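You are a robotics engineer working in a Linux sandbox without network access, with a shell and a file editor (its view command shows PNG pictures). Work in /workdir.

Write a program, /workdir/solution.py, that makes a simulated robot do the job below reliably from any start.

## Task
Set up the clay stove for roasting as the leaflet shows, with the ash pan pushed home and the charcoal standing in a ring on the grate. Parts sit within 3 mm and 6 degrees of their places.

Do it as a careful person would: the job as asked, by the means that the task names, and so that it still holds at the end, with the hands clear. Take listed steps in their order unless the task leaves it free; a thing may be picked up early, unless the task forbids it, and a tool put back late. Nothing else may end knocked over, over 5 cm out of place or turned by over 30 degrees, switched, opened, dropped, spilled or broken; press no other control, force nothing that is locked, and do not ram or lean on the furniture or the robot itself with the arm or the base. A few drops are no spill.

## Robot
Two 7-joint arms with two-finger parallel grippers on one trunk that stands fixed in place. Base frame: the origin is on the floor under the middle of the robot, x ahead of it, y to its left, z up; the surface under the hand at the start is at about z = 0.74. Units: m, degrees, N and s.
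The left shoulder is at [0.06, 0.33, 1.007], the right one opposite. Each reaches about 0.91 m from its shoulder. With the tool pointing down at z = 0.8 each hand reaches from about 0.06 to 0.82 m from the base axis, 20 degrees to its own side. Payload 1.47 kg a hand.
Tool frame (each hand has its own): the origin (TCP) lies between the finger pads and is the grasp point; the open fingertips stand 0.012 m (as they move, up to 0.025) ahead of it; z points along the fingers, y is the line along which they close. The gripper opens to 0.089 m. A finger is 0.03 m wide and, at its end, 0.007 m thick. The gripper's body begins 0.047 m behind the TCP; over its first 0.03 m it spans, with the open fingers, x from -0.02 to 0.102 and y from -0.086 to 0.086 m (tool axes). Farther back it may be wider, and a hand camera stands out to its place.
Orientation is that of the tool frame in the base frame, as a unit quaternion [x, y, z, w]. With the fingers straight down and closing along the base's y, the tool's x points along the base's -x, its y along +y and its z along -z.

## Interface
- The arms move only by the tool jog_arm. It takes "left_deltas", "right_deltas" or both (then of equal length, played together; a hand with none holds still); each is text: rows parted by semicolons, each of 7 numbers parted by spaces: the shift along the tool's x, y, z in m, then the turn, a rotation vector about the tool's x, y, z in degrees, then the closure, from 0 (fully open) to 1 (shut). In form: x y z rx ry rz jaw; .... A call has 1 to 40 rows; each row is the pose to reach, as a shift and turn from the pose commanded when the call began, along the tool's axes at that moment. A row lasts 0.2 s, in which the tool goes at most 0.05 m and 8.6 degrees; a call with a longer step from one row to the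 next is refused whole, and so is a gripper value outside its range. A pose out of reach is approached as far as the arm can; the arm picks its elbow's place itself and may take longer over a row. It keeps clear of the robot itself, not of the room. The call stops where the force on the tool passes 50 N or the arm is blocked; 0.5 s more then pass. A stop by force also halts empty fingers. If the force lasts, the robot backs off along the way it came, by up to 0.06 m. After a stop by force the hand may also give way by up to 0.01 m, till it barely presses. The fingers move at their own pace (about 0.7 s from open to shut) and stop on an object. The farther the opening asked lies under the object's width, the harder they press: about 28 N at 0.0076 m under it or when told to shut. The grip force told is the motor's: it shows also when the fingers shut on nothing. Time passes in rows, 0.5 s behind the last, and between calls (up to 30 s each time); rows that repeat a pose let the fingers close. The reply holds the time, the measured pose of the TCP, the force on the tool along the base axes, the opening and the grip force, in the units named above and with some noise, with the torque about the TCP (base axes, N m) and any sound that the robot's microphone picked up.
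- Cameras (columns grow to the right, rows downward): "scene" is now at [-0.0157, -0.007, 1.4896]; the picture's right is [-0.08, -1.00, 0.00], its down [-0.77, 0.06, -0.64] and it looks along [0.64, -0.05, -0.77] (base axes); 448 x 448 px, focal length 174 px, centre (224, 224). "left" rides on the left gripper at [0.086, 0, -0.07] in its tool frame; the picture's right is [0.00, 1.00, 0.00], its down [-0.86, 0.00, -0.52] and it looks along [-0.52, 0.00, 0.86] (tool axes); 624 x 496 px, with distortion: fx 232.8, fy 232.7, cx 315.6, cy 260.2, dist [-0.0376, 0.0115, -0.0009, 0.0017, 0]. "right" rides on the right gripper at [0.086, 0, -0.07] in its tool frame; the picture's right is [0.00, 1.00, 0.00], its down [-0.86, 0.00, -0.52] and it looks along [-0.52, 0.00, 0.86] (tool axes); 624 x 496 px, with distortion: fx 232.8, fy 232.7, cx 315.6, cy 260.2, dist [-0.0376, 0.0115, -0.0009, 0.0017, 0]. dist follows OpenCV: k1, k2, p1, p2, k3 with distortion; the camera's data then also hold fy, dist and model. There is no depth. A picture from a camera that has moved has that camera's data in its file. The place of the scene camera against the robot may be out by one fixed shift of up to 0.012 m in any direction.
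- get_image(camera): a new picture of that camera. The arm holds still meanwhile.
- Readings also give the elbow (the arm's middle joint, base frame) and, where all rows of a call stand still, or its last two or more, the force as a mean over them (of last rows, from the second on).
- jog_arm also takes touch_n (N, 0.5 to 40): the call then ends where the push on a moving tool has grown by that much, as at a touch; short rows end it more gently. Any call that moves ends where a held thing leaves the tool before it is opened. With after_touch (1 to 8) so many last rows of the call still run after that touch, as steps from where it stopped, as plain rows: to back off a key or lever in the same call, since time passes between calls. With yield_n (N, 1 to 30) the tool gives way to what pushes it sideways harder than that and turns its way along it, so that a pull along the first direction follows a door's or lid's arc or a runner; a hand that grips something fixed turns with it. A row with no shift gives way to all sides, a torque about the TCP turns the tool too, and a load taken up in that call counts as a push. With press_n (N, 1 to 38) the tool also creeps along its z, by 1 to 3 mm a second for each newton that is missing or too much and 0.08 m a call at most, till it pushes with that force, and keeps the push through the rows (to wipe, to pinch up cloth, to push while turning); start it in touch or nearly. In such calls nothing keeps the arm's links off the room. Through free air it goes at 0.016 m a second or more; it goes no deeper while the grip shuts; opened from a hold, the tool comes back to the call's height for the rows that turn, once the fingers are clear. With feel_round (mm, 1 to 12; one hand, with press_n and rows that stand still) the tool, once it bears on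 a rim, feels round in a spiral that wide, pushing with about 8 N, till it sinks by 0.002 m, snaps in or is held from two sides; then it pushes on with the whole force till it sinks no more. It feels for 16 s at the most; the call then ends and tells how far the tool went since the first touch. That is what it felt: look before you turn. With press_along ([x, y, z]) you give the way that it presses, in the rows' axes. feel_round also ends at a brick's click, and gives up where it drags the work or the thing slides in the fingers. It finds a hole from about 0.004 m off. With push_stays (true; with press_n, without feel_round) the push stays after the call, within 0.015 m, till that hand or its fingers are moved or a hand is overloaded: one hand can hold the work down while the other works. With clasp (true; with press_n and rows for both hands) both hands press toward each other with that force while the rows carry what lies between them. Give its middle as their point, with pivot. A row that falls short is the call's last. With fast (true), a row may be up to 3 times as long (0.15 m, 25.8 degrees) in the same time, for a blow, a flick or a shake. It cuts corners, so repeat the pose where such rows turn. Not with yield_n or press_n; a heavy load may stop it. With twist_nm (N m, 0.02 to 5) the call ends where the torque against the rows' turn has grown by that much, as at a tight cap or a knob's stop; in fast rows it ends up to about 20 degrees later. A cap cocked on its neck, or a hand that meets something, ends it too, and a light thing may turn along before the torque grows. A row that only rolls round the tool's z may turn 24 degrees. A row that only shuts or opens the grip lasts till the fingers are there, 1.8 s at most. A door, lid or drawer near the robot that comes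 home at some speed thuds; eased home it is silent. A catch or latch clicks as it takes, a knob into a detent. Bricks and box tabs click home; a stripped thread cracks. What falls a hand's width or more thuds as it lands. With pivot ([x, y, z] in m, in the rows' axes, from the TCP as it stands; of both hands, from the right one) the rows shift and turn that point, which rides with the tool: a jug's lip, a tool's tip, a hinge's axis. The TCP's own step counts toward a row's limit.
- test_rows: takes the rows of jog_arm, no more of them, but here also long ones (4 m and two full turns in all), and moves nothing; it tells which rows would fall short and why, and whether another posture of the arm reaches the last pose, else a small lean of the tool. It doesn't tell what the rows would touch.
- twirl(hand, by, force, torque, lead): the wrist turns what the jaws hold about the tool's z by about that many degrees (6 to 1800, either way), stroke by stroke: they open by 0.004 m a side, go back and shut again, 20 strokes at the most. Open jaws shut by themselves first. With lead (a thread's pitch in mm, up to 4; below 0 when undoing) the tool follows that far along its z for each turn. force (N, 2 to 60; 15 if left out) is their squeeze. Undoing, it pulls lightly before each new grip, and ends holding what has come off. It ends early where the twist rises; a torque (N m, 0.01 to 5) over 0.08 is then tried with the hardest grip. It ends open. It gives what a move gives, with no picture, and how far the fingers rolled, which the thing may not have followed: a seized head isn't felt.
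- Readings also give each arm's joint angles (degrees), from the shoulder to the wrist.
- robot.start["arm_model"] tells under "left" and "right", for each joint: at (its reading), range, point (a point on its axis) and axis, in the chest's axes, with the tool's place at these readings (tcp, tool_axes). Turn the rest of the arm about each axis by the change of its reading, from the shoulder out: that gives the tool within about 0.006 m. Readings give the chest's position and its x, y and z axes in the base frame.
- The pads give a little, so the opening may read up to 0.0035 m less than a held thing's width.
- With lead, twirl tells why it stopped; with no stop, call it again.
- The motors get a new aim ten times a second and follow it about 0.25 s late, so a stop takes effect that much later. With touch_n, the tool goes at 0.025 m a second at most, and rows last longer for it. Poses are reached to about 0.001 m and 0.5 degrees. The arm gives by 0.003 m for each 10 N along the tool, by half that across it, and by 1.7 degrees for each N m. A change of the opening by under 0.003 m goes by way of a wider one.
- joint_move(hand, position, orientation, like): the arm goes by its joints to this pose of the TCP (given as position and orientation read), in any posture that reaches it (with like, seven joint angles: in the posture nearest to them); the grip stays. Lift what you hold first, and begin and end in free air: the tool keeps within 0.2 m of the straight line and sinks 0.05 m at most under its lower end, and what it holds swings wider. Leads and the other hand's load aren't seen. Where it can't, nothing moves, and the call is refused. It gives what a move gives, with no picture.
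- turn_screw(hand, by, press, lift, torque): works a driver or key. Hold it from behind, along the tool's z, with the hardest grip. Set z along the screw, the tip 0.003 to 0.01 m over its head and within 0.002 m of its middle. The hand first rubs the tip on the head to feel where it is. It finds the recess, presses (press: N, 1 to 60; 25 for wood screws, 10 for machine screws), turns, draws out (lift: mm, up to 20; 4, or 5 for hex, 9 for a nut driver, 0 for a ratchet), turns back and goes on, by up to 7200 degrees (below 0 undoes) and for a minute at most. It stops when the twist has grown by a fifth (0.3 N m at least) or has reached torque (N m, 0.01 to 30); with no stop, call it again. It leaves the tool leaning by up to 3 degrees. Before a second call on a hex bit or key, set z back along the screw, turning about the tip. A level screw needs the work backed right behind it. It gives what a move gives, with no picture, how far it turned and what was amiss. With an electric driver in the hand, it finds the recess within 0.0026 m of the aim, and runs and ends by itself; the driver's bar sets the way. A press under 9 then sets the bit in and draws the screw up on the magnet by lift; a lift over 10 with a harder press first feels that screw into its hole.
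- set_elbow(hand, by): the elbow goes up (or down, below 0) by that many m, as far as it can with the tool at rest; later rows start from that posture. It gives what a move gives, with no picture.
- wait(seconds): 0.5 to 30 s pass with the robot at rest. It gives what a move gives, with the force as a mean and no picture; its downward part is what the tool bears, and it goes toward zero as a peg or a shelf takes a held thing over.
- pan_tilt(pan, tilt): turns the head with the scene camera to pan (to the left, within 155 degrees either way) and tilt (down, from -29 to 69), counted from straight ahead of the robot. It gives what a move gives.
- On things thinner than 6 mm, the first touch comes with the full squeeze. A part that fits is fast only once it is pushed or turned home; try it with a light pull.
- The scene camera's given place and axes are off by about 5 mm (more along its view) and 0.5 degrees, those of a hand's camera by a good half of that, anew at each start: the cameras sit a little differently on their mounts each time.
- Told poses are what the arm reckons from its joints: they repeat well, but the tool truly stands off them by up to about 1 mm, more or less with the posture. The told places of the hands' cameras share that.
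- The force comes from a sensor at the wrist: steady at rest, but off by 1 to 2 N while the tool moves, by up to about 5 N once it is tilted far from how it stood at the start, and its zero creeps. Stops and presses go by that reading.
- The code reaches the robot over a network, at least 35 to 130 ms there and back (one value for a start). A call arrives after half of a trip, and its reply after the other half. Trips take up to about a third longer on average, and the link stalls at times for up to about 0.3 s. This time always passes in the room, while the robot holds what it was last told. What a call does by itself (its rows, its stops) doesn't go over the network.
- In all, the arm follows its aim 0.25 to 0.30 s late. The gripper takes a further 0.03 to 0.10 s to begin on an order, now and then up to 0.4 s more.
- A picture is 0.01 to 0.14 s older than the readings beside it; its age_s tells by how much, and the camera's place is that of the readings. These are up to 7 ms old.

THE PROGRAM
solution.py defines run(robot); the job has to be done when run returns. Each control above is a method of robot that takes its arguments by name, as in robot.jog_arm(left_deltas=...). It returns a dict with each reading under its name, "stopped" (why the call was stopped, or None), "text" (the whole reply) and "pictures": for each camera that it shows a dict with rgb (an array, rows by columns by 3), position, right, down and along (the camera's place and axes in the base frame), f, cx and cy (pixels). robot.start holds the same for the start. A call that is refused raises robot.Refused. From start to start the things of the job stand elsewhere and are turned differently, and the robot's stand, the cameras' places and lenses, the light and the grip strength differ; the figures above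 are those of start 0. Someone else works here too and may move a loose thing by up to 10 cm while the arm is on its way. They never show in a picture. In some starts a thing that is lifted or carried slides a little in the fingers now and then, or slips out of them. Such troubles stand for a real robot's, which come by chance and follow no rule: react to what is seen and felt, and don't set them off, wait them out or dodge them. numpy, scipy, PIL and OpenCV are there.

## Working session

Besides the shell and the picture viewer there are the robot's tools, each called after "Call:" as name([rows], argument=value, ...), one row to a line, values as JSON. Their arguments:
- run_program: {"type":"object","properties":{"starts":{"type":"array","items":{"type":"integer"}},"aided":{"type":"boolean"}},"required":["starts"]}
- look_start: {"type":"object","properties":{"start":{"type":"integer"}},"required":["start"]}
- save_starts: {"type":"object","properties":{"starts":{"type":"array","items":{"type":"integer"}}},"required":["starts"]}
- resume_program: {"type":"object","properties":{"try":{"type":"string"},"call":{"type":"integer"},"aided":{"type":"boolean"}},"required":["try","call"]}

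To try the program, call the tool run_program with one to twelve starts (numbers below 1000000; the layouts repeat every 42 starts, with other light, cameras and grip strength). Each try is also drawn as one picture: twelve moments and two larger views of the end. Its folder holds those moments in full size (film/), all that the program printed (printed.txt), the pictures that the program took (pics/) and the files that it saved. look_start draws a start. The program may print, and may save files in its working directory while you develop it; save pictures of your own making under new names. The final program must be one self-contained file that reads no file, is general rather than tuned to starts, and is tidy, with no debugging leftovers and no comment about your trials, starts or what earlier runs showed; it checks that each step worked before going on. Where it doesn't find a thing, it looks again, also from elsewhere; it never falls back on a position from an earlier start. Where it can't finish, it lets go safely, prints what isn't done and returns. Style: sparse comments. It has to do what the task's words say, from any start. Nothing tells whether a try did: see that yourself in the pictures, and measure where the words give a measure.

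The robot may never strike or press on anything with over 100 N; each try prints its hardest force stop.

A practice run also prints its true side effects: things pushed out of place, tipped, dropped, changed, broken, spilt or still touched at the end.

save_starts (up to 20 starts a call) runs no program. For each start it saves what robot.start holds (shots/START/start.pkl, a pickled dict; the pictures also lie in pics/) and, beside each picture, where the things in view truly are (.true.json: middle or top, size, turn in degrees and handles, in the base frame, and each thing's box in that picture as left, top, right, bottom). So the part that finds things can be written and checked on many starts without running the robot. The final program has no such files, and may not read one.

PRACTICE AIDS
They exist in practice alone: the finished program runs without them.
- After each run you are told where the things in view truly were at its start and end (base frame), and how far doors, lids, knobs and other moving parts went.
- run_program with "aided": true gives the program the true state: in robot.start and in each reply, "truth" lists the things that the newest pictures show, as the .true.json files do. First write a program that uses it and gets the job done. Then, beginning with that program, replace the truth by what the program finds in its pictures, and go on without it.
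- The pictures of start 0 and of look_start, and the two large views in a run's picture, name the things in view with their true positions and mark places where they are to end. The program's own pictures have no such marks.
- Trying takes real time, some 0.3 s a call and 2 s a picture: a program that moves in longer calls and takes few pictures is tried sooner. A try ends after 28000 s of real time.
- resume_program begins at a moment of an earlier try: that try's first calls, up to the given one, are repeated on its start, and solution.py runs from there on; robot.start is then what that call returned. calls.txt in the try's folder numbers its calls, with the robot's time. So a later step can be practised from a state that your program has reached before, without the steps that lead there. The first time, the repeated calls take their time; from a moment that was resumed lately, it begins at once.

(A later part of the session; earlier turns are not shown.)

```bash
cd /workdir; cat src/s5_plan.py
```

```text
# ---------------------------------------------------------------- planning

@dataclass(frozen=True, eq=False)
class Seat:
    """Where a part belongs, in the stove's frame, whose -y points out of the ash door."""
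    kind: Kind
    pose: np.ndarray


@dataclass(frozen=True, eq=False)
class Grip:
    """A pose of the tool in a thing's frame, and the thing's width there."""
    pose: np.ndarray
    width: float
    cost: float


@dataclass(frozen=True, eq=False)
class Attitude:
    """A way for a thing to rest, with the grips that shift it like this and those that tip it into a better one."""
    pose: np.ndarray
    shifting: list
    tipping: list = ()
    better: 'Attitude' = None


Hold = namedtuple('Hold', 'cost arm grip')
Move = namedtuple('Move', 'cost arm grip thing goal seat')

SEATS = ([Seat(PAN, upright((0, -0.049, 0.014))), Seat(GRATE, upright((0, 0, 0.075)))] +
         [Seat(BRIQUETTE, upright(0.041 * heading(angle) + 0.088 * UP, angle)) for angle in range(0, 360, 60)] +
         [Seat(REST, upright((*pin, 0.150))) for pin in PINS] + [Seat(GRILL, upright((0, 0, 0.174)))])
PAN_NOSE = np.array([0, 0.089, 0])
PAN_ENTRY = frame((0, -0.148, 0.003))
PAN_LIFT = frame((0, 0, 0.003))
PITCHES = (0, 15, -15, 30, -30, 42, -42, 52, -52)
SPARE = 0.016
PLAY = 0.007
FOREARM_SHELL = np.vstack([at_height(polygon(0.08, 12), -0.03), at_height(polygon(0.05, 8), -0.068), -0.08 * UP])
ROOM = np.array([[0.5, 0, 0.5, 0, 3, 0, TABLE], [0, -0.33, 0, 0.33, 0.035, 0, 2]] + [[0.06, y, 0.06, y, 0.07, 0, 2] for y in (-0.33, 0.33)])


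def pinches(centre, low, width, yaws, pitches=PITCHES, ahead=0.0085, cost=0.0):
    """Grips on the upright line through centre, with the lowest corner of the fingers at low."""
    grips = []
    for yaw, pitch in itertools.product(yaws, pitches):
        z = low + ahead * math.cos(math.radians(pitch)) + 0.015 * abs(math.sin(math.radians(pitch)))
        pose = tool_pose((*centre[:2], z), yaw, pitch) @ frame((0, 0, ahead - fingertip(width)))
        grips.append(Grip(pose, width, cost + (pitch / 25) ** 2))
    return grips


PUSHING = pinches(HANDLE.mean(0), 0.005, 0.018, [90], [28, 38], cost=-1.2)
GRIPS = {
    STOVE: [grip for angle in range(0, 360, 30) if angle % 120 != 90
            for grip in pinches(0.088 * heading(angle), 0.130, 0.024, (angle + 90, angle - 90), PITCHES[:5])],
    PAN: (PUSHING + pinches(HANDLE.mean(0), 0.005, 0.018, (90, -90), cost=0.5) + pinches((0, 0.02), 0.005, 0.055, (90, -90)) +
          pinches((0, 0.0875), 0.008, 0.003, (0, 180), PITCHES[:5], cost=3)),
    GRATE: pinches((0, 0), 0.017, 0.018, range(0, 360, 20)),
    BRIQUETTE: pinches((0, 0), 0.0365, 0.031, range(30, 360, 60)),
    REST: pinches((0, 0), 0.008, 0.024, range(0, 360, 20)),
    GRILL: pinches((0, 0), 0.008, 0.008, (0, 180))}
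TIPPING = {BRIQUETTE: pinches((0, 0), 0.028, 0.035, (0, 180), (35, -35, 45, -45, 55, -55), ahead=0.001, cost=-2),
           REST: pinches((0, 0), 0.003, 0.024, (0, 180), (45, -45), ahead=-0.0025, cost=-2)}


def resting(pose, grips):
    """Grips on a thing that rests in this pose, in its own frame."""
    return [replace(grip, pose=inverse(pose) @ grip.pose) for grip in grips]


def across(kind, pose):
    grips = []
    for solid in Thing(kind, pose).solids():
        centre, size = solid.mean(0), np.ptp(solid, axis=0).round(3)
        for width, yaws in ((size[0], (90, -90)), (size[1], () if kind is PAN else (0, 180))):
            grips += pinches(centre, centre[2] - 0.007, width, yaws, cost=10 * width)
    return resting(pose, grips)


def by_the_handle(pose):
    """Slanting grips, with which the pan can also hang nose down."""
    handle = carried(pose, PAN.solids[1])
    centre, width = handle.mean(0), np.ptp(handle[:, 0]).round(3)
    return resting(pose, [grip for way in (1, -1) for depth in (0.008, 0.004) for grip in pinches(
        centre, centre[2] - depth, width, [90 * way], way * np.array([38, 45, 52]), ahead=0.005, cost=-250 * depth)])


@lru_cache(maxsize=None)
def attitudes(kind):
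    standing, side, end = Attitude(np.eye(4), GRIPS[kind]), halfway(kind), end_over_end(kind)
    if kind is PAN:
        nose = Attitude(side, [], by_the_handle(PAN_ON_TABLE[0]), standing)
        return [standing, nose] + [Attitude(pose, across(kind, pose), by_the_handle(pose), nose) for pose in PAN_ON_TABLE[1:]]
    if kind not in TIPPING:
        return [standing]
    lying = Attitude(side, across(kind, side), TIPPING[kind], standing)
    return [standing, lying, Attitude(end, across(kind, end), resting(end, TIPPING[kind]), lying)]


def attitude_of(thing):
    return max(attitudes(thing.kind), key=lambda attitude: attitude.pose[2, :3] @ thing.pose[2, :3])


def aspects(thing):
    """The poses that are as good as a thing's own but are tipped in another direction."""
    turns = range(0, 360, 30) if thing.kind is REST and tilt_of(thing.pose) > 130 else [0]
    return [Thing(thing.kind, thing.pose @ upright((0, 0, 0), turn)) for turn in turns]


@lru_cache(maxsize=None)
def hand_points(width):
    points = []
    for index, (front, back) in enumerate(hand_parts(width)):
        pitch = 0.008 if index < 6 else 0.02
        sides = (front[1] - front[0], front[3] - front[0], back[0] - front[0])
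        for u, v, w in itertools.product(*(np.linspace(0, 1, 2 + int(np.linalg.norm(side) / pitch)) for side in sides)):
            if {u, v, w} & {0, 1}:
                corners = front + w * (back - front)
                points.append(corners[0] + u * (corners[1] - corners[0]) + v * (corners[3] - corners[0]))
    return np.array(points)


def arm_points(arm, pose, opening):
    """Points on the hand, and on the lower half of the wrist and forearm."""
    posture = arm.posture(pose)
    spine = posture.wrist - np.arange(0, 0.1, 0.04)[:, None] * posture.forearm
    return np.vstack([carried(pose, hand_points(round(opening, 3))), (spine[:, None] + FOREARM_SHELL).reshape(-1, 3)])


def beside(places, bulks):
    """How far each place, given as a complex number, lies beside each bulk."""
    offset = places[:, None] - bulks[:, :2] @ (1, 1j)
    along = (bulks[:, 2:4] - bulks[:, :2]) @ (1, 1j)
    share = np.clip((offset * np.conj(along)).real / (np.abs(along) ** 2 + 1e-12), 0, 1)
    return np.abs(np.abs(offset - share * along) - bulks[:, 5]) - bulks[:, 4]


def gaps(points, bulks):
    """For each bulk, how far the points stay beside it or, counting double, above it."""
    places = points[:, :2] @ (1, 1j)
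    middle = places.mean(keepdims=True)
    result = np.maximum(beside(middle, bulks)[0] - np.abs(places - middle).max(), 2 * (points[:, 2].min() - bulks[:, 6]))
    near = result < 0.05
    result[near] = np.maximum(beside(places, bulks[near]), 2 * (points[:, 2:] - bulks[near, 6])).min(0)
    return result


def swept(start, end, bulks):
    """Which bulks are in the way of the stove as it slides from start to end."""
    distances = beside(np.linspace(start[:2], end[:2], 12) @ (1, 1j), bulks)
    return distances.min(0) < np.minimum(distances[0] - 0.002, np.where(bulks[:, 6] < TRAY_RIM + 0.002, 0.088, 0.12))


def strain(arm, pose):
    """A cost for poses near the arm's limits, infinite beyond them."""
    posture = arm.posture(pose, 0.642)
    if posture is None or posture.stretch < 0.23 or abs(posture.joints[6]) > 165:
        return math.inf
    return ((max(0, posture.stretch - 0.57) / 0.05) ** 2 + max(0, 0.26 - posture.stretch) / 0.04 +
            max(0, abs(posture.joints[6]) - 120) / 30 + max(0, posture.joints[0] - 40) / 20)


def hover_over(kind, pose, seat):
    """How high a part is held over its place: clear of the stove, if it goes there or hangs low."""
    if kind is PAN and pose[2, 1] < -0.7:
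        return 0.2
    return HOVER if seat is None or kind is PAN else max(0.04, TABLE + 0.178 - pose[2, 3])


def opening_for(grip, thing):
    """Room to spare for taking a thing, except for one that stands in the stove."""
    return grip.width + (PLAY if thing.kind is BRIQUETTE and thing.place[2] > TABLE + 0.07 else SPARE)


class Scene:
    """The obstacles to a hand that moves one thing."""

    def __init__(self, things):
        self.bulks = np.vstack([ROOM] + [thing.bulks() for thing in things])
        self.known = {}

    def visit(self, arm, grip, thing, taking, seat=None):
        """The cost of taking the thing from its pose, or of leaving it there; infinite if that is not possible."""
        pose = thing.pose @ grip.pose
        key = (arm.name, taking, grip.width, (np.round(pose, 4) + 0.0).tobytes())
            self.known[key] = self.reckon(arm, grip, thing, pose, taking, seat)

    def reckon(self, arm, grip, thing, pose, taking, seat):
        cost = strain(arm, pose)
        opening = opening_for(grip, thing) if taking else grip.width + PLAY
        stations = cost < math.inf and arm.way_up(pose, hover_over(thing.kind, thing.pose, seat))
        if not stations or strain(arm, stations[-1]) == math.inf:
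            return math.inf
        gap = gaps(arm_points(arm, pose, opening), self.bulks).min()
        for station in stations:
            if gap > 0.002 and apart(station[:3, 3], pose[:3, 3]) > 0:
                points = arm_points(arm, station, opening)
                if thing.kind is not STOVE:
                    points = np.vstack([points, thing.solids()[0] + station[:3, 3] - pose[:3, 3]])
                gap = min(gap, gaps(points, self.bulks).min() - 0.002)
        return cost + max(0, 0.012 - gap) / 0.006 if gap > 0.002 else math.inf


def channel(arm, grip, stove_pose):
    """The cost of pushing the pan in with this grip, and the points that hand and pan sweep meanwhile."""
    home = stove_pose @ SEATS[0].pose
    pans = [blend(home @ PAN_ENTRY, home @ PAN_LIFT, share) for share in np.linspace(0, 1, 6)]
    cost = max(strain(arm, pan @ grip.pose) for pan in pans)
    way_down = cost < math.inf and arm.way_up(pans[-1] @ grip.pose, HOVER) and arm.way_up(pans[0] @ grip.pose, HOVER)
    if not way_down or np.ptp([arm.posture(pan @ grip.pose).joints[6] for pan in pans]) > 90:
        return math.inf, None
    noses = [carried(station @ inverse(grip.pose), PAN_NOSE) for station in way_down]
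    if any(nose[2] < TABLE + 0.22 and apart(nose, stove_pose[:3, 3]) < 0.105 for nose in noses):
        return math.inf, None
    points = [np.vstack([arm_points(arm, pan @ grip.pose, grip.width + PLAY), *Thing(PAN, pan).solids()]) for pan in pans]
    return cost, np.vstack(points)


class World:
    """What stands where, and what to move next."""

    def __init__(self, arms):
        self.arms = arms
        self.stove, self.fixtures, self.loose, self.seated = None, [], [], set()
        self.failures, self.mishaps, self.wedged = Counter(), [], []

    def vacant(self):
        return [seat for seat in SEATS if seat not in self.seated]

    def sitting(self, seat):
        return Thing(seat.kind, self.stove.pose @ seat.pose)

    def things(self, *without):
        things = [self.stove, *self.fixtures, *self.loose, *(self.sitting(seat) for seat in SEATS if seat in self.seated)]
        return [thing for thing in things if thing not in without]

    def listed(self, thing):
        return min(self.loose, key=lambda other: apart(other.middle(), thing.middle()))

    def foot_first(self, thing):
        """A fallen briquette, taken to lie with its foot towards the place that it fell from."""
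        if thing.kind is not BRIQUETTE or not thing.lying:
            return thing
        return min(thing, reversal(thing), key=lambda look: min((apart(look.place, place) for place in self.mishaps), default=0))

    def floor(self, place):
        return floor_at(place, [thing for thing in self.fixtures if thing.kind is TRAY])

    def bare_pins(self):
        return [seat.pose[:2, 3] for seat in self.vacant() if seat.kind is REST]

    def in_door(self, thing):
        return thing.kind is PAN and apart(carried(thing.pose, PAN_NOSE), self.stove.place) < 0.08

    def seat_under(self, thing):
        """The vacant seat that a part has only just missed, if there is one."""
        return next((seat for seat in self.vacant() if seat.kind is thing.kind and not thing.lying and
                     np.linalg.norm(self.sitting(seat).place - thing.place) < 0.012), None)

    def leans(self, thing):
        """Whether a thing lies, or stands partly on something else."""
        if thing.lying or thing.kind not in TIPPING or thing.place[2] > TRAY_RIM:
            return thing.lying
        bulks = np.vstack([other.bulks() for other in self.things(thing, self.stove) if other.kind not in TIPPING])
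        bulks = bulks[(bulks[:, 6] > TRAY_FLOOR + 0.002) & (bulks[:, 6] < TRAY_RIM + 0.01)]
        return len(bulks) > 0 and beside(thing.place[None, :2] @ (1, 1j), bulks).min() < thing.kind.bulks[0][6] - 0.003

    def under_rim(self, thing):
        return (thing.kind in TIPPING and thing.place[2] < TRAY_RIM + 0.03 and
                min(apart(corner, self.stove.place) for corner in thing.solids()[0]) < 0.101)

    def holds(self, thing, grips, ignoring=()):
        if self.stove not in ignoring and self.under_rim(thing):
            return []
        scene = Scene(self.things(thing, *ignoring, self.stove if self.in_door(thing) else None))
        holds = [Hold(grip.cost + self.failures[arm, grip] + scene.visit(arm, grip, thing, True), arm, grip)
                 for arm in self.arms for grip in grips]
        return sorted((hold for hold in holds if hold.cost < math.inf), key=lambda hold: hold.cost)

    def finishes(self, scene, arm, grip, kind):
        """The ways to seat a thing that is held like this, as cost, goal and seat."""
        if kind is PAN:
            cost, points = channel(arm, grip, self.stove.pose) if grip in PUSHING else (math.inf, None)
            others = [thing for thing in self.things(self.stove) if thing.kind is not PAN]
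            if cost < math.inf and gaps(points, Scene(others).bulks).min() > 0.003:
                yield cost, self.sitting(SEATS[0]).pose, SEATS[0]
            return
        for seat in self.vacant():
            for turn in np.arange(0, 360, kind.period) if seat.kind is kind else ():
                goal = self.sitting(seat).pose @ upright((0, 0, 0), turn)
                cost = scene.visit(arm, grip, Thing(kind, goal), False, seat)
                if cost < math.inf:
                    yield cost, goal, seat

    def direct(self, thing, limit):
        """The best move of a thing straight to a seat that costs less than limit."""
        scene, best = Scene(self.things(thing)), None
        for cost, arm, grip in self.holds(thing, GRIPS[thing.kind]) if not self.leans(thing) else ():
            if cost >= limit:
                break
            for extra, goal, seat in self.finishes(scene, arm, grip, thing.kind):
                if cost + extra < limit:
                    limit, best = cost + extra, Move(cost + extra, arm, grip, thing, goal, seat)
        return best

    def adjust(self, thing, seat):
        """The move that shifts a part onto the seat it has missed, with the fingers halfway between both places."""
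        pose = self.sitting(seat).pose
        goal = upright(pose[:3, 3], thing.yaw - wrap(thing.yaw - yaw_of(pose), thing.kind.period))
        shift = (inverse(thing.pose) @ goal)[:3, 3] / 2
        for cost, arm, grip in self.holds(Thing(thing.kind, goal), GRIPS[thing.kind], [thing]):
            closing = grip.pose[:3, 1]
            shift += closing * (np.clip(shift @ closing, -0.0018, 0.0018) - shift @ closing)
            return Move(cost, arm, replace(grip, pose=shifted(grip.pose, shift)), thing, goal, seat)
        return None

    def spots(self, thing, attitude, keep_clear):
        """Free poses among the things on the table with their costs, the roomiest and nearest first."""
        sides = [other.place[1] for other in self.things(thing)]
        places = np.array(list(itertools.product(np.arange(0.28, 0.71, 0.025), np.arange(min(sides), max(sides), 0.025))))
        bulks = np.vstack([other.bulks() for other in self.things(thing)] + keep_clear)
        bulks = bulks[bulks[:, 6] > TRAY_FLOOR + 0.002]
        bulks[:, 4] += np.clip((bulks[:, 6] - TRAY_RIM) * 0.3, 0, 0.04)
        shape = Thing(thing.kind, attitude.pose).bulks()
        track = np.vstack([np.linspace(row[:2], row[2:4], 5) for row in shape]) @ (1, 1j)
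        spots = []
        for yaw in range(0, 360, 30):
            if yaw == 0 or track.any():
                points = places @ (1, 1j) + track[:, None] * np.exp(1j * math.radians(yaw))
                rooms = np.min([beside(row, bulks).min(1) - radius for row, radius in zip(points, np.repeat(shape[:, 4], 5))], 0)
            costs = (np.maximum(0, 0.05 - rooms) / 0.02 + np.maximum(0, 0.37 - places[:, 0]) / 0.06 +
                     np.linalg.norm(places - thing.place[:2], axis=1) / 0.4)
            spots += [(cost, *place, yaw) for cost, place in zip(costs[rooms > 0.012], places[rooms > 0.012])]
        return sorted(spots)

    def relay(self, thing, keep_clear=None):
        """The best move to a free place: one from which a seat can be reached, or one out of keep_clear."""
        attitude = attitude_of(thing)
        return (attitude.better and self.transfer(thing, aspects(thing), attitude.tipping, attitude.better, keep_clear) or
                self.transfer(thing, [thing], attitude.shifting, attitude, keep_clear))

    def transfer(self, thing, looks, grips, attitude, keep_clear):
        """The best of these grips on any look of a thing, and the best place to leave it in this attitude."""
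        kind, scene = thing.kind, Scene(self.things(thing))
        starts = sorted(((look, hold) for look in looks for hold in self.holds(look, grips, [thing])), key=lambda start: start[1].cost)
        starts = [start for arm in self.arms for start in [start for start in starts if start[1].arm is arm][:3]]
        onward = attitude.tipping or [grip for grip in GRIPS[kind] if kind is PAN or grip.cost < 0.5]
        finishers = [Hold(grip.cost, arm, grip) for arm in self.arms for grip in onward]
        if starts and keep_clear is None and not attitude.better:
            finishers = [Hold(cost + self.failures[arm, grip] + min(way[0] for way in ways), arm, grip) for cost, arm, grip in finishers
                         for ways in [list(self.finishes(scene, arm, grip, kind))] if ways]
        finishers = sorted(finishers, key=lambda hold: hold.cost)
        best, limit = None, math.inf
        least = min((hold.cost for _, hold in starts), default=math.inf) + min((hold.cost for hold in finishers), default=math.inf)
        for place_cost, x, y, yaw in self.spots(thing, attitude, keep_clear or []) if least < math.inf else ():
            if least + place_cost > limit - 1:
                break
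            there = Thing(kind, upright((x, y, self.floor((x, y))), yaw) @ attitude.pose)
            cost, start, hold = min(((hold.cost + scene.visit(hold.arm, hold.grip, there, False), start, hold) for start, hold in starts),
                                    key=lambda option: option[0])
            for finish, arm, grip in finishers:
                if place_cost + cost + finish >= limit - 0.3:
                    break
                total = place_cost + cost + finish + scene.visit(arm, grip, there, True)
                if total < limit:
                    limit, best = total, Move(total, hold.arm, hold.grip, start, there.pose, None)
        return best

    def unblock(self, thing):
        """A move that takes a small neighbour out of the way of a grip."""
        small = [other for other in self.loose if other.kind in TIPPING and other is not thing]
        grips = attitude_of(thing).shifting or attitude_of(thing).tipping
        for _, arm, grip in self.holds(thing, grips, small)[:5]:
            points = arm_points(arm, thing.pose @ grip.pose, opening_for(grip, thing))
            for other in small:
                if gaps(points, other.bulks()).min() < 0.006:
                    if move := self.relay(other, [np.array([[*thing.place[:2], *points.mean(0)[:2], 0.12, 0, TRAY_RIM]])]):
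                        return move
        return None

    def elbow_room(self, thing):
        """For some good grips on a thing, where hand and wrist are lower than the stove's top."""
        others = [other for other in self.loose if other.kind in TIPPING] + [self.stove]
        clouds = [arm_points(arm, thing.pose @ grip.pose, opening_for(grip, thing))
                  for _, arm, grip in self.holds(thing, attitude_of(thing).shifting, others)[:30]]
        return [points[points[:, 2] < TABLE + 0.17, :2] @ (1, 1j) for points in clouds]

    def stove_choices(self):
        """Poses for the stove, by the trouble of dragging it there and of fetching things to it."""
        stove, choices = self.stove, []
        for place in [stove.place[:2]] + list(itertools.product(np.arange(0.38, 0.68, 0.015), np.arange(-0.3, 0.45, 0.015))):
            way = apart(place, stove.place)
            for turn in range(-180, 180, 10):
                stays = way == 0 and turn == 0
                serving = [arm for arm in self.arms if apart(arm.shoulder, place) < (0.622 if stays else 0.605)]
                if serving and way < 0.35:
                    relays = sum(all(apart(arm.shoulder, thing.place) > 0.76 for arm in serving) for thing in self.loose)
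                    choices.append((0.03 * relays + (0 if stays else 0.06 + way + 0.0007 * abs(turn)), tuple(place), turn, stays))
        return sorted(choices)

    def stove_goal(self, stuck):
        """Where the stove should stand, the things that are in the way of that, and the room to keep clear."""
        stove, best, limit = self.stove, None, math.inf
        others = self.things(stove)
        bulks = [ROOM[1:]] + [thing.bulks() for thing in others]
        owners = np.repeat(np.array([None] + others), [len(rows) for rows in bulks])
        bulks = np.vstack(bulks)
        low = bulks[:, 6] < TRAY_RIM + 0.002
        dragged, rooms = {}, {thing: self.elbow_room(thing) for thing in self.loose}
        for cost, place, turn, stays in self.stove_choices():
            if cost >= limit:
                break
            if place not in dragged:
                dragged[place] = set(owners[swept(stove.place, place, bulks)])
                needed = 0.105 if place == tuple(stove.place[:2]) else 0.12
                dragged[place] |= {thing for thing, clouds in rooms.items()
                                   if clouds and all(np.abs(cloud - complex(*place)).min() < needed for cloud in clouds)}
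            if cost + 0.04 * len(dragged[place]) >= limit or not dragged[place] <= set(self.loose) - stuck:
                continue
            pose = upright((*place, TABLE), stove.yaw + turn)
            for arm, grip in itertools.product(self.arms, PUSHING):
                effort, points = channel(arm, grip, pose)
                if effort > (2.5 - max(0, self.failures[arm, grip] - 0.7) if stays else 1.5):
                    continue
                margin = 0.004 if stays else np.where(low, 0.004, 0.018)
                blockers = dragged[place] | {thing for thing in owners[gaps(points, bulks) < margin] if not thing or thing.kind is not PAN}
                total = cost + 0.02 * (effort + grip.cost) + sum(0.04 if thing and thing.kind in TIPPING else 0.1 for thing in blockers)
                if total < limit and blockers <= set(self.loose) - stuck:
                    limit, best = total, (None if stays else pose, blockers, pose)
        return best

    def drag(self, goal):
        """The best grip for sliding the stove to goal, or at least a part of the way."""
        stove = self.stove
        scene, holds = Scene(self.fixtures + self.loose), self.holds(stove, GRIPS[STOVE])
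        for share in (1, 0.7, 0.45, 0.25):
            moves = []
            end = blend(stove.pose, goal, share)
            for cost, arm, grip in holds:
                poses = [blend(stove.pose, end, part) @ grip.pose for part in np.linspace(0, 1.1, 12)]
                effort = max(strain(arm, pose) for pose in poses)
                if effort < math.inf and np.abs(np.diff([arm.posture(pose).joints[6] for pose in poses])).max() < 60:
                    gap = min(gaps(arm_points(arm, pose, 0.03), scene.bulks).min() for pose in poses[::2])
                    if gap > 0.01:
                        moves.append(Move(cost + effort + scene.visit(arm, grip, Thing(STOVE, end), True), arm, grip, stove, end, None))
            best = min(moves, key=lambda move: move.cost, default=None)
            if best and best.cost < math.inf:
                return best
        return None

    def make_room(self):
        """The next move towards a stove that both the hands and the pan can get at, or None if it stands well."""
        stuck = set()
        while choice := self.stove_goal(stuck):
            goal, blockers, pose = choice
            door = carried(pose, np.array([[0, 0, 0], [0, -0.42, 0]]))
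            keep_clear = [np.array([[*door[0, :2], *door[1, :2], 0.055, 0, 0.77], [*pose[:2, 3], *self.stove.place[:2], 0.11, 0, 0.89]])]
            for thing in blockers:
                if move := self.relay(thing, keep_clear):
                    return move
            if not blockers:
                return None if goal is None else self.drag(goal)
            stuck |= blockers
        return None

    def step_aside(self, thing):
        """The easiest drag of the stove, with what is in it, away from a small thing that it keeps the hands from."""
        stove, bulks = self.stove, Scene(self.fixtures + self.loose).bulks[1:]
        rooms = [np.r_[thing.solids()[0][:, :2] @ (1, 1j), cloud] for cloud in self.elbow_room(thing)]
        if thing.kind not in TIPPING or any(np.abs(room - complex(*stove.place[:2])).min() > 0.12 for room in rooms):
            return None
        handle = self.sitting(SEATS[0]).solids()[1]
        for _, place, turn, _ in self.stove_choices():
            shift = np.r_[place - stove.place[:2], 0]
            if turn == 0 and any(np.abs(room - complex(*place)).min() > 0.14 for room in rooms):
                track = np.linspace(handle, handle + shift, 12).reshape(-1, 3)
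                if not swept(stove.place, place, bulks).any() and gaps(track, bulks).min() > 0.004:
                    if move := self.drag(shifted(stove.pose, shift)):
                        return move
        return None

    def next_move(self):
        kind = self.vacant()[0].kind
        things = [thing for thing in self.loose if thing.kind is kind and sum(apart(thing.place, place) < 0.015 for place in self.wedged) < 2]
        things.sort(key=lambda thing: apart(thing.place, self.stove.place))
        if any(map(self.in_door, things)):
            return self.direct(things[0], math.inf)
        for thing in things:
            if kind is PAN and thing.lying and (move := self.relay(thing) or self.relay(thing, []) or self.unblock(thing)):
                return move
        if kind is PAN and (move := self.make_room()):
            return move
        for thing in things:
            if (seat := self.seat_under(thing)) and (move := self.adjust(thing, seat)):
                return move
        for thing in things:
            if move := self.direct(thing, 4):
                return move
        for thing in things:
            relay = self.relay(thing)
            if move := self.direct(thing, relay.cost + 1.5 if relay else math.inf) or relay:
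                return move
        return next(filter(None, (way(thing) for way in (self.unblock, self.step_aside) for thing in things)), None)
```

```bash
cd /workdir; cat src/s6_job.py
```

```text
# ---------------------------------------------------------------- the job

CAMERA = np.array([0.086, 0.0, -0.07])
PARKING = ((0.28, 0.58, 1.15), -90, 0)
ROUNDS = ([((0.42, 0.15, 1.15), 150, -20), ((0.74, 0.06, 1.16), 158, -25), ((0.74, 0.40, 1.16), 180, -25), PARKING],
          [((0.45, 0.48, 1.17), -90, -10), ((0.48, 0.12, 1.14), 90, -10), ((0.82, 0.20, 1.16), 170, -30), PARKING],
          [((0.30, 0.05, 1.13), 130, -25), ((0.60, -0.05, 1.16), 145, -25), ((0.65, 0.55, 1.15), -160, -25), PARKING])
DOOR_TRIES = [(0, up) for up in (0, 4, 8, 12, 16, -2.5)] + [(way * side, up) for side, up in ((2.5, 0), (2.5, 6), (4.5, 1)) for way in (1, -1)]
SEEN_SEATED = {PAN: handle_edges, BRIQUETTE: briquette_top, REST: rest_top}
GOOD_ENOUGH = (0.62, 0.74, 0.86, 0.92, math.inf)


def lookout(arm, eye, yaw, pitch):
    """The tool's pose for a camera place that is given for the left arm."""
    return tool_pose(np.multiply(eye, (1, arm.side, 1)), arm.side * yaw, pitch) @ frame(-CAMERA)


def holding(arm, grip):
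    return max(0.0012, grip.width - 0.007) < arm.width < grip.width + 0.007


def misfit(thing, seat_pose):
    """How far a part is from its seat, as a share of what is allowed."""
    turn = 0 if thing.kind is REST else wrap(thing.yaw - yaw_of(seat_pose), thing.kind.period)
    return max(apart(thing.place, seat_pose[:3, 3]) / 0.003, abs(turn) / 6)


def best_fit(thing, turns, view, leeway, reaches, edges):
    """The best of the fits that begin at these turns."""
    fits = [refit(Thing(thing.kind, thing.pose @ upright((0, 0, 0), turn)), [view], leeway, reaches, edges=edges) for turn in turns]
    return max(fits, key=lambda fitted: fitted[1])


def in_hand(thing, view):
    """A held thing where the picture shows it, as it may have slid down between the fingers."""
    best, most = thing, 0.35
    for slide in (0, 0.005, 0.01, 0.015):
        guess = Thing(thing.kind, shifted(thing.pose, -slide * UP))
        fitted, share = refit(guess, [view], (0.0003, 0.0003, 0.003, 0, 0, 0.03 if thing.kind is GRATE else 0), (8, 4, 2))
        if share > most:
            best, most = fitted, share + (0.15 if thing.kind is REST else 0.05)
    return best


class Job:
    def __init__(self, robot):
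        self.robot = robot
        self.arms = [Arm(robot, name) for name in ('left', 'right')]
        self.world = World(self.arms)
        self.tried, self.misfits, self.rejections = set(), {}, Counter()
        self.stove_seen_by = None
        self.setbacks = 0

    def park(self, arm):
        pose = lookout(arm, *PARKING)
        if not np.allclose(arm.pose, pose):
            arm.rise()
            arm.travel(pose)

    def use(self, arm):
        for other in self.arms:
            if other is not arm:
                self.park(other)
        arm.rise()

    def overlook(self, arm, place):
        """A picture from straight above a place."""
        self.use(arm)
        arm.grip(FULL_WIDTH)
        poses = [tool_pose((*place[:2], TRAVEL + 0.1), yaw, -25) @ frame(-CAMERA) for yaw in range(0, 360, 15)]
        arm.travel(min(poses, key=lambda pose: strain(arm, pose) - pose[:3, 1] @ arm.pose[:3, 1]))
        return arm.look()

    def survey(self):
        """Finds everything anew, looking from further places while something is missing."""
        world = self.world
        views = {arm: [] if arm.seats else [arm.look(self.robot.start['pictures'][arm.name])] for arm in self.arms}
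        for count, lookouts in enumerate(ROUNDS):
            for arm in self.arms:
                self.use(arm)
                arm.grip(FULL_WIDTH)
                for place in lookouts:
                    arm.travel(lookout(arm, *place))
                    views[arm].append(arm.look())
                if not arm.calibrated:
                    arm.mount, arm.calibrated = calibrate(views[arm])[0], True
                    for view in views[arm]:
                        view.remount(arm.mount)
            if count < min(self.setbacks // 2, len(ROUNDS) - 1):
                continue
            survey = Survey([view for arm in self.arms for view in views[arm]])
            if not self.find_stove(survey):
                continue
            survey.hide(world.stove)
            leaflet = survey.leaflet()
            if leaflet:
                survey.hide(leaflet)
            world.fixtures = survey.furniture() + ([leaflet] if leaflet else [])
            if self.find_parts(survey, 0.7 - 0.08 * count) and leaflet:
                return
        if world.stove is None:
            raise Trouble('the stove was not found')

    def find_stove(self, survey):
        world = self.world
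        stove = survey.stove(world.stove.yaw if world.stove else 0, world.bare_pins())
        if stove is None:
            return False
        if world.stove:
            world.stove = stove
            return True
        for arm in sorted(self.arms, key=lambda arm: apart(arm.shoulder, stove.place)):
            view = self.overlook(arm, stove.place)
            world.stove, self.stove_seen_by = facing_door(refit(stove, [view], SNUG, (4, 2))[0], view), arm
            if world.stove:
                return True
        return False

    def find_parts(self, survey, least):
        """Lists the parts that are not seated yet, and tells whether none is missing."""
        world = self.world
        world.loose = []
        if self.tried:
            self.inspect(min(self.arms, key=lambda arm: apart(arm.shoulder, world.stove.place)))
        wanted = Counter(seat.kind for seat in world.vacant()) - Counter(thing.kind for thing in world.loose)
        for kind, find in ((PAN, survey.pan), (GRATE, survey.grate), (GRILL, survey.grill)):
            thing, share = find() if wanted[kind] else (None, 0)
            if share > least - 0.22:
                world.loose.append(thing)
        for kind in (REST, BRIQUETTE):
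            for thing, share in survey.pieces(kind) if wanted[kind] else ():
                taken = np.vstack([other.bulks() for other in world.things() if other.kind not in (TRAY, GRILL)])
                if wanted[kind] and share > least and beside(thing.middle()[None, :2] @ (1, 1j), taken).min() > 0.003:
                    world.loose.append(world.foot_first(thing))
                    wanted[kind] -= 1
        return len(world.loose) == len(world.vacant())

    def see_stove(self, arm, view, screens=()):
        world = self.world
        pins = world.bare_pins()
        screens = [*screens, *(world.sitting(seat) for seat in world.seated if seat.kind in (REST, GRILL))]
        screens = [Thing(GRILL_METAL, screen.pose) if screen.kind is GRILL else screen for screen in screens]
        stove, share = refit(world.stove, [view], (0.003, 0.003, 0, 0, 0, 0.02 if pins else 0), (8, 4, 2), screens,
                             lambda eye: stove_edges(eye, pins))
        if share < 0.4:
            raise Trouble('the stove is not where it was')
        world.stove, self.stove_seen_by = stove, arm

    def inspect(self, arm, newest=None):
        """Looks into the stove and notes which of the uppermost parts sit well, and which have to be set again."""
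        world = self.world
        tried = [seat for seat in SEATS if seat in self.tried]
        kind = tried[-1].kind
        view = self.overlook(arm, carried(world.stove.pose, np.array([0, -0.08 if kind is PAN else 0, 0])))
        self.see_stove(arm, view)
        seats = [seat for seat in tried if seat.kind in ((BRIQUETTE, REST) if kind is REST else (kind,))]
        world.loose = [thing for thing in world.loose if world.seat_under(thing) not in seats]
        for seat in seats:
            sitting = world.sitting(seat)
            leeway = (0.004, 0.004, 0, 0, 0, 0 if seat.kind in (PAN, REST) else 0.15)
            turns = (0, 4, -4, 8, -8) if kind is GRILL else (0,)
            thing, share = best_fit(sitting, turns, view, leeway, (6, 3, 2), SEEN_SEATED.get(seat.kind))
            present = share > (0.3 if seat in world.seated else 0.65)
            passed = seat in world.seated and seat is not newest
            allowed = max(0.92 * passed, GOOD_ENOUGH[min(4, self.rejections[seat])])
            self.misfits[seat] = misfit(thing, sitting.pose)
            world.seated.discard(seat)
            if present and self.misfits[seat] < allowed:
                world.seated.add(seat)
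            elif present:
                world.loose.append(thing)
                self.rejections[seat] += 1

    def take(self, move):
        """Grips a thing where a close look shows it and returns it, or None if it turns out to be the other way up."""
        arm, grip, thing = move.arm, move.grip, move.thing
        self.use(arm)
        arm.grip(opening_for(grip, thing))
        arm.descend(thing.pose @ grip.pose, HOVER, TABLE + 0.2)
        view = arm.look()
        if thing.kind is STOVE:
            self.see_stove(arm, view)
            thing = self.world.stove
        else:
            inside = thing.place[2] > TRAY_RIM + 0.03 or self.world.in_door(thing)
            turns = (0,) if thing.lying else {BRIQUETTE: (0, 20, -20), GRILL: (0, 4, -4)}.get(thing.kind, (0,))
            leeway = (0.004, 0.004, 0.002 * thing.lying, 0, 0, 0 if thing.kind is REST and not thing.lying else 0.1)
            thing, share = best_fit(thing, turns, view, leeway, (12, 6, 3, 2), SEEN_SEATED.get(thing.kind) if inside else None)
            if share < 0.45:
                raise Trouble(f'the {thing.kind.name} is not where it was')
            if thing.kind is REST and not inside and hole_down(thing, [view], [view.free]) is not thing:
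                self.world.listed(move.thing).pose = reversal(thing).pose
                return None
        target = thing.pose @ grip.pose
        if arm.probe(4, shifted(target, (HOVER - 0.005) * UP), target) and arm.pose[2, 3] > target[2, 3] + 0.004:
            raise Trouble(f'the fingers met something over the {thing.kind.name}')
        arm.grip(0)
        if not holding(arm, grip):
            raise Trouble(f'the fingers missed the {thing.kind.name}')
        return thing

    def drag(self, move):
        arm, world = move.arm, self.world
        stove = self.take(move)
        end = blend(stove.pose, move.goal, 1.07)
        count = math.ceil(max(apart(stove.place, end[:3, 3]) / 0.008, abs(wrap(yaw_of(end) - stove.yaw)) / 3))
        try:
            arm.follow([blend(stove.pose, end, step / count) @ move.grip.pose for step in range(1, count + 1)])
        finally:
            world.stove = Thing(STOVE, upright((*move.goal[:2, 3], TABLE), yaw_of(arm.pose @ inverse(move.grip.pose))))
        arm.grip(move.grip.width + SPARE)
        if not self.find_stove(Survey([self.overlook(arm, move.goal[:3, 3])])):
            raise Trouble('the stove is not where it was dragged to')
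        self.stove_seen_by = arm
        world.failures.clear()
        if self.tried:
            self.inspect(arm)

    def set_down(self, move, held):
        """Carries the held thing over its goal, takes a last look and lowers it."""
        arm, seat, goal, world = move.arm, move.seat, move.goal, self.world
        kind = move.thing.kind
        arm.descend(goal @ move.grip.pose, hover_over(kind, goal, seat), TABLE + 0.24)
        if not holding(arm, move.grip):
            raise Trouble(f'the {kind.name} slipped out')
        if seat:
            view = arm.look()
            thing = in_hand(Thing(kind, view.tool @ held), view)
            local = inverse(world.stove.pose) @ goal
            self.see_stove(arm, view, [thing])
            goal, held = world.stove.pose @ local, inverse(view.tool) @ thing.pose
        self.lower(move, goal @ inverse(held))

    def lower(self, move, target):
        """Feels the way down to the tool's target and lets go once the held thing stands there."""
        arm, kind = move.arm, move.thing.kind
        above = shifted(target, max(0.003, arm.pose[2, 3] - target[2, 3] - 0.005) * UP)
        touched = arm.probe(3, above, shifted(target, -0.012 * UP))
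        if touched and arm.pose[2, 3] > target[2, 3] + 0.0025:
            touched = arm.probe(5, shifted(target, -0.012 * UP))
        on_pin = move.seat and kind is REST
        if on_pin and touched and arm.pose[2, 3] > target[2, 3] + 0.0025:
            arm.feel_home()
        if not touched or arm.pose[2, 3] > target[2, 3] + (0.0035 if on_pin else 0.012):
            raise Trouble(f'the {kind.name} did not come down on its place')
        arm.grip(move.grip.width + PLAY)
        arm.rise()

    def push_in(self, move, held, inside):
        """Feeds the held pan's nose through the door, levels the pan on the sill and pushes it to its stop."""
        arm, grip = move.arm, move.grip
        home = self.world.sitting(move.seat).pose
        if not inside:
            entry = home @ PAN_ENTRY @ inverse(held)
            arm.descend(entry, HOVER, TABLE + 0.24)
            if not holding(arm, grip) or (arm.probe(4, entry) and arm.pose[2, 3] > entry[2, 3] + 0.016):
                raise Trouble('the ash pan did not get to the door')

        def depth():
            return (inverse(home) @ arm.pose @ held)[1, 3]

        for goal, enough in ((-0.1, -0.104), (0.008, -0.004 if inside else -0.008)):
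            for side, up in DOOR_TRIES:
                stations = [home @ frame((side / 1000, y, up / 1000)) @ PAN_LIFT @ inverse(held) for y in (depth(), max(depth(), goal))]
                arm.probe(4, *stations)
                if depth() > enough:
                    break
                arm.slide(shifted(arm.pose, -0.008 * home[:3, 1]))
            else:
                arm.slide(shifted(arm.pose, (PAN_ENTRY[1, 3] - depth()) * home[:3, 1]))
                raise Trouble('the ash pan did not go in')
            arm.slide(home @ frame((side / 1000, depth() - 0.003, 0)) @ inverse(held))
            lag = (arm.pose - arm.measured)[:3, 3] @ home[:3, 0]
            arm.slide(shifted(arm.pose, PAN_LIFT[:3, 3] if goal < 0 else lag * home[:3, 0]))
        arm.probe(3, shifted(arm.pose, 0.007 * home[:3, 1]))
        arm.grip(grip.width + PLAY)
        arm.slide(arm.pose @ frame((0, 0, -0.03)))

    def carry(self, move):
        arm, world, kind = move.arm, self.world, move.thing.kind
        inside = world.in_door(move.thing) or (move.seat is not None and move.seat is world.seat_under(move.thing))
        if move.seat and kind in (PAN, GRATE, GRILL) and self.stove_seen_by is not arm and (kind is PAN or not inside):
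            local = inverse(world.stove.pose) @ move.goal
            self.see_stove(arm, self.overlook(arm, world.stove.place))
            move = move._replace(goal=world.stove.pose @ local)
        thing = self.take(move)
        if thing is None:
            return
        held = inverse(arm.pose) @ thing.pose
        if world.leans(move.thing) and not thing.lying and arm.heft() > 2.5:
            world.wedged.append(thing.place)
            raise Trouble(f'the {kind.name} is stuck fast')
        if move.seat:
            self.tried.add(move.seat)
        try:
            if not inside:
                arm.rise(hover_over(kind, thing.pose, None))
            if not holding(arm, move.grip):
                raise Trouble(f'the {kind.name} slipped out')
            if kind is PAN and move.seat:
                self.push_in(move, held, inside)
            elif inside:
                held[1, 3] = 0  # the fingers have centred it
                arm.slide(shifted(arm.pose, 0.003 * UP))
                self.lower(move, thing.pose @ inverse(move.thing.pose) @ move.goal @ inverse(held))
            else:
                self.set_down(move, held)
        except Trouble:
            if arm.opening == 0 and holding(arm, move.grip) and not inside:
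                arm.rise()
                self.set_down(move._replace(goal=thing.pose, seat=None), held)
            raise
        world.loose.remove(world.listed(move.thing))
        if move.seat:
            world.seated.add(move.seat)
            self.inspect(arm, move.seat)
        else:
            world.loose.append(Thing(kind, move.goal))

    def let_go(self):
        for arm in self.arms:
            if arm.opening == 0:
                if arm.width > 0.002:
                    arm.probe(3, shifted(arm.pose, (TABLE + 0.025 - arm.pose[2, 3]) * UP))
                arm.grip(min(FULL_WIDTH, arm.width + SPARE))
            arm.rise()

    def work(self):
        world, fresh, known = self.world, False, False
        for _ in range(45):
            move = None
            try:
                if not known:
                    self.let_go()
                    self.survey()
                    fresh = known = True
                if not world.vacant():
                    return
                move = world.next_move()
                if move is None and fresh:
                    return
                if move is None:
                    raise Trouble(f'there is no way on with the {world.vacant()[0].kind.name}')
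                fresh = False
                (self.drag if move.thing.kind is STOVE else self.carry)(move)
                self.setbacks = 0
            except Trouble as trouble:
                print(f'Looking again, as {trouble}.')
                known = False
                self.setbacks += 1
                if move:
                    world.failures[move.arm, move.grip] += 0.7 * self.setbacks
                    world.mishaps.append(move.thing.place)
                if self.setbacks > 5:
                    return


def run(robot):
    job = Job(robot)
    job.work()
    try:
        job.let_go()
        for arm in job.arms:
            job.park(arm)
    except Trouble as trouble:
        print(f'The hands could not be parked: {trouble}.')
    missing = Counter(seat.kind.name for seat in SEATS if seat not in job.world.seated or job.misfits.get(seat, 0) > 1)
    print('Not in place: ' + ', '.join(f'{count} {name}' for name, count in missing.items()) if missing else 'The stove is set up.')
```

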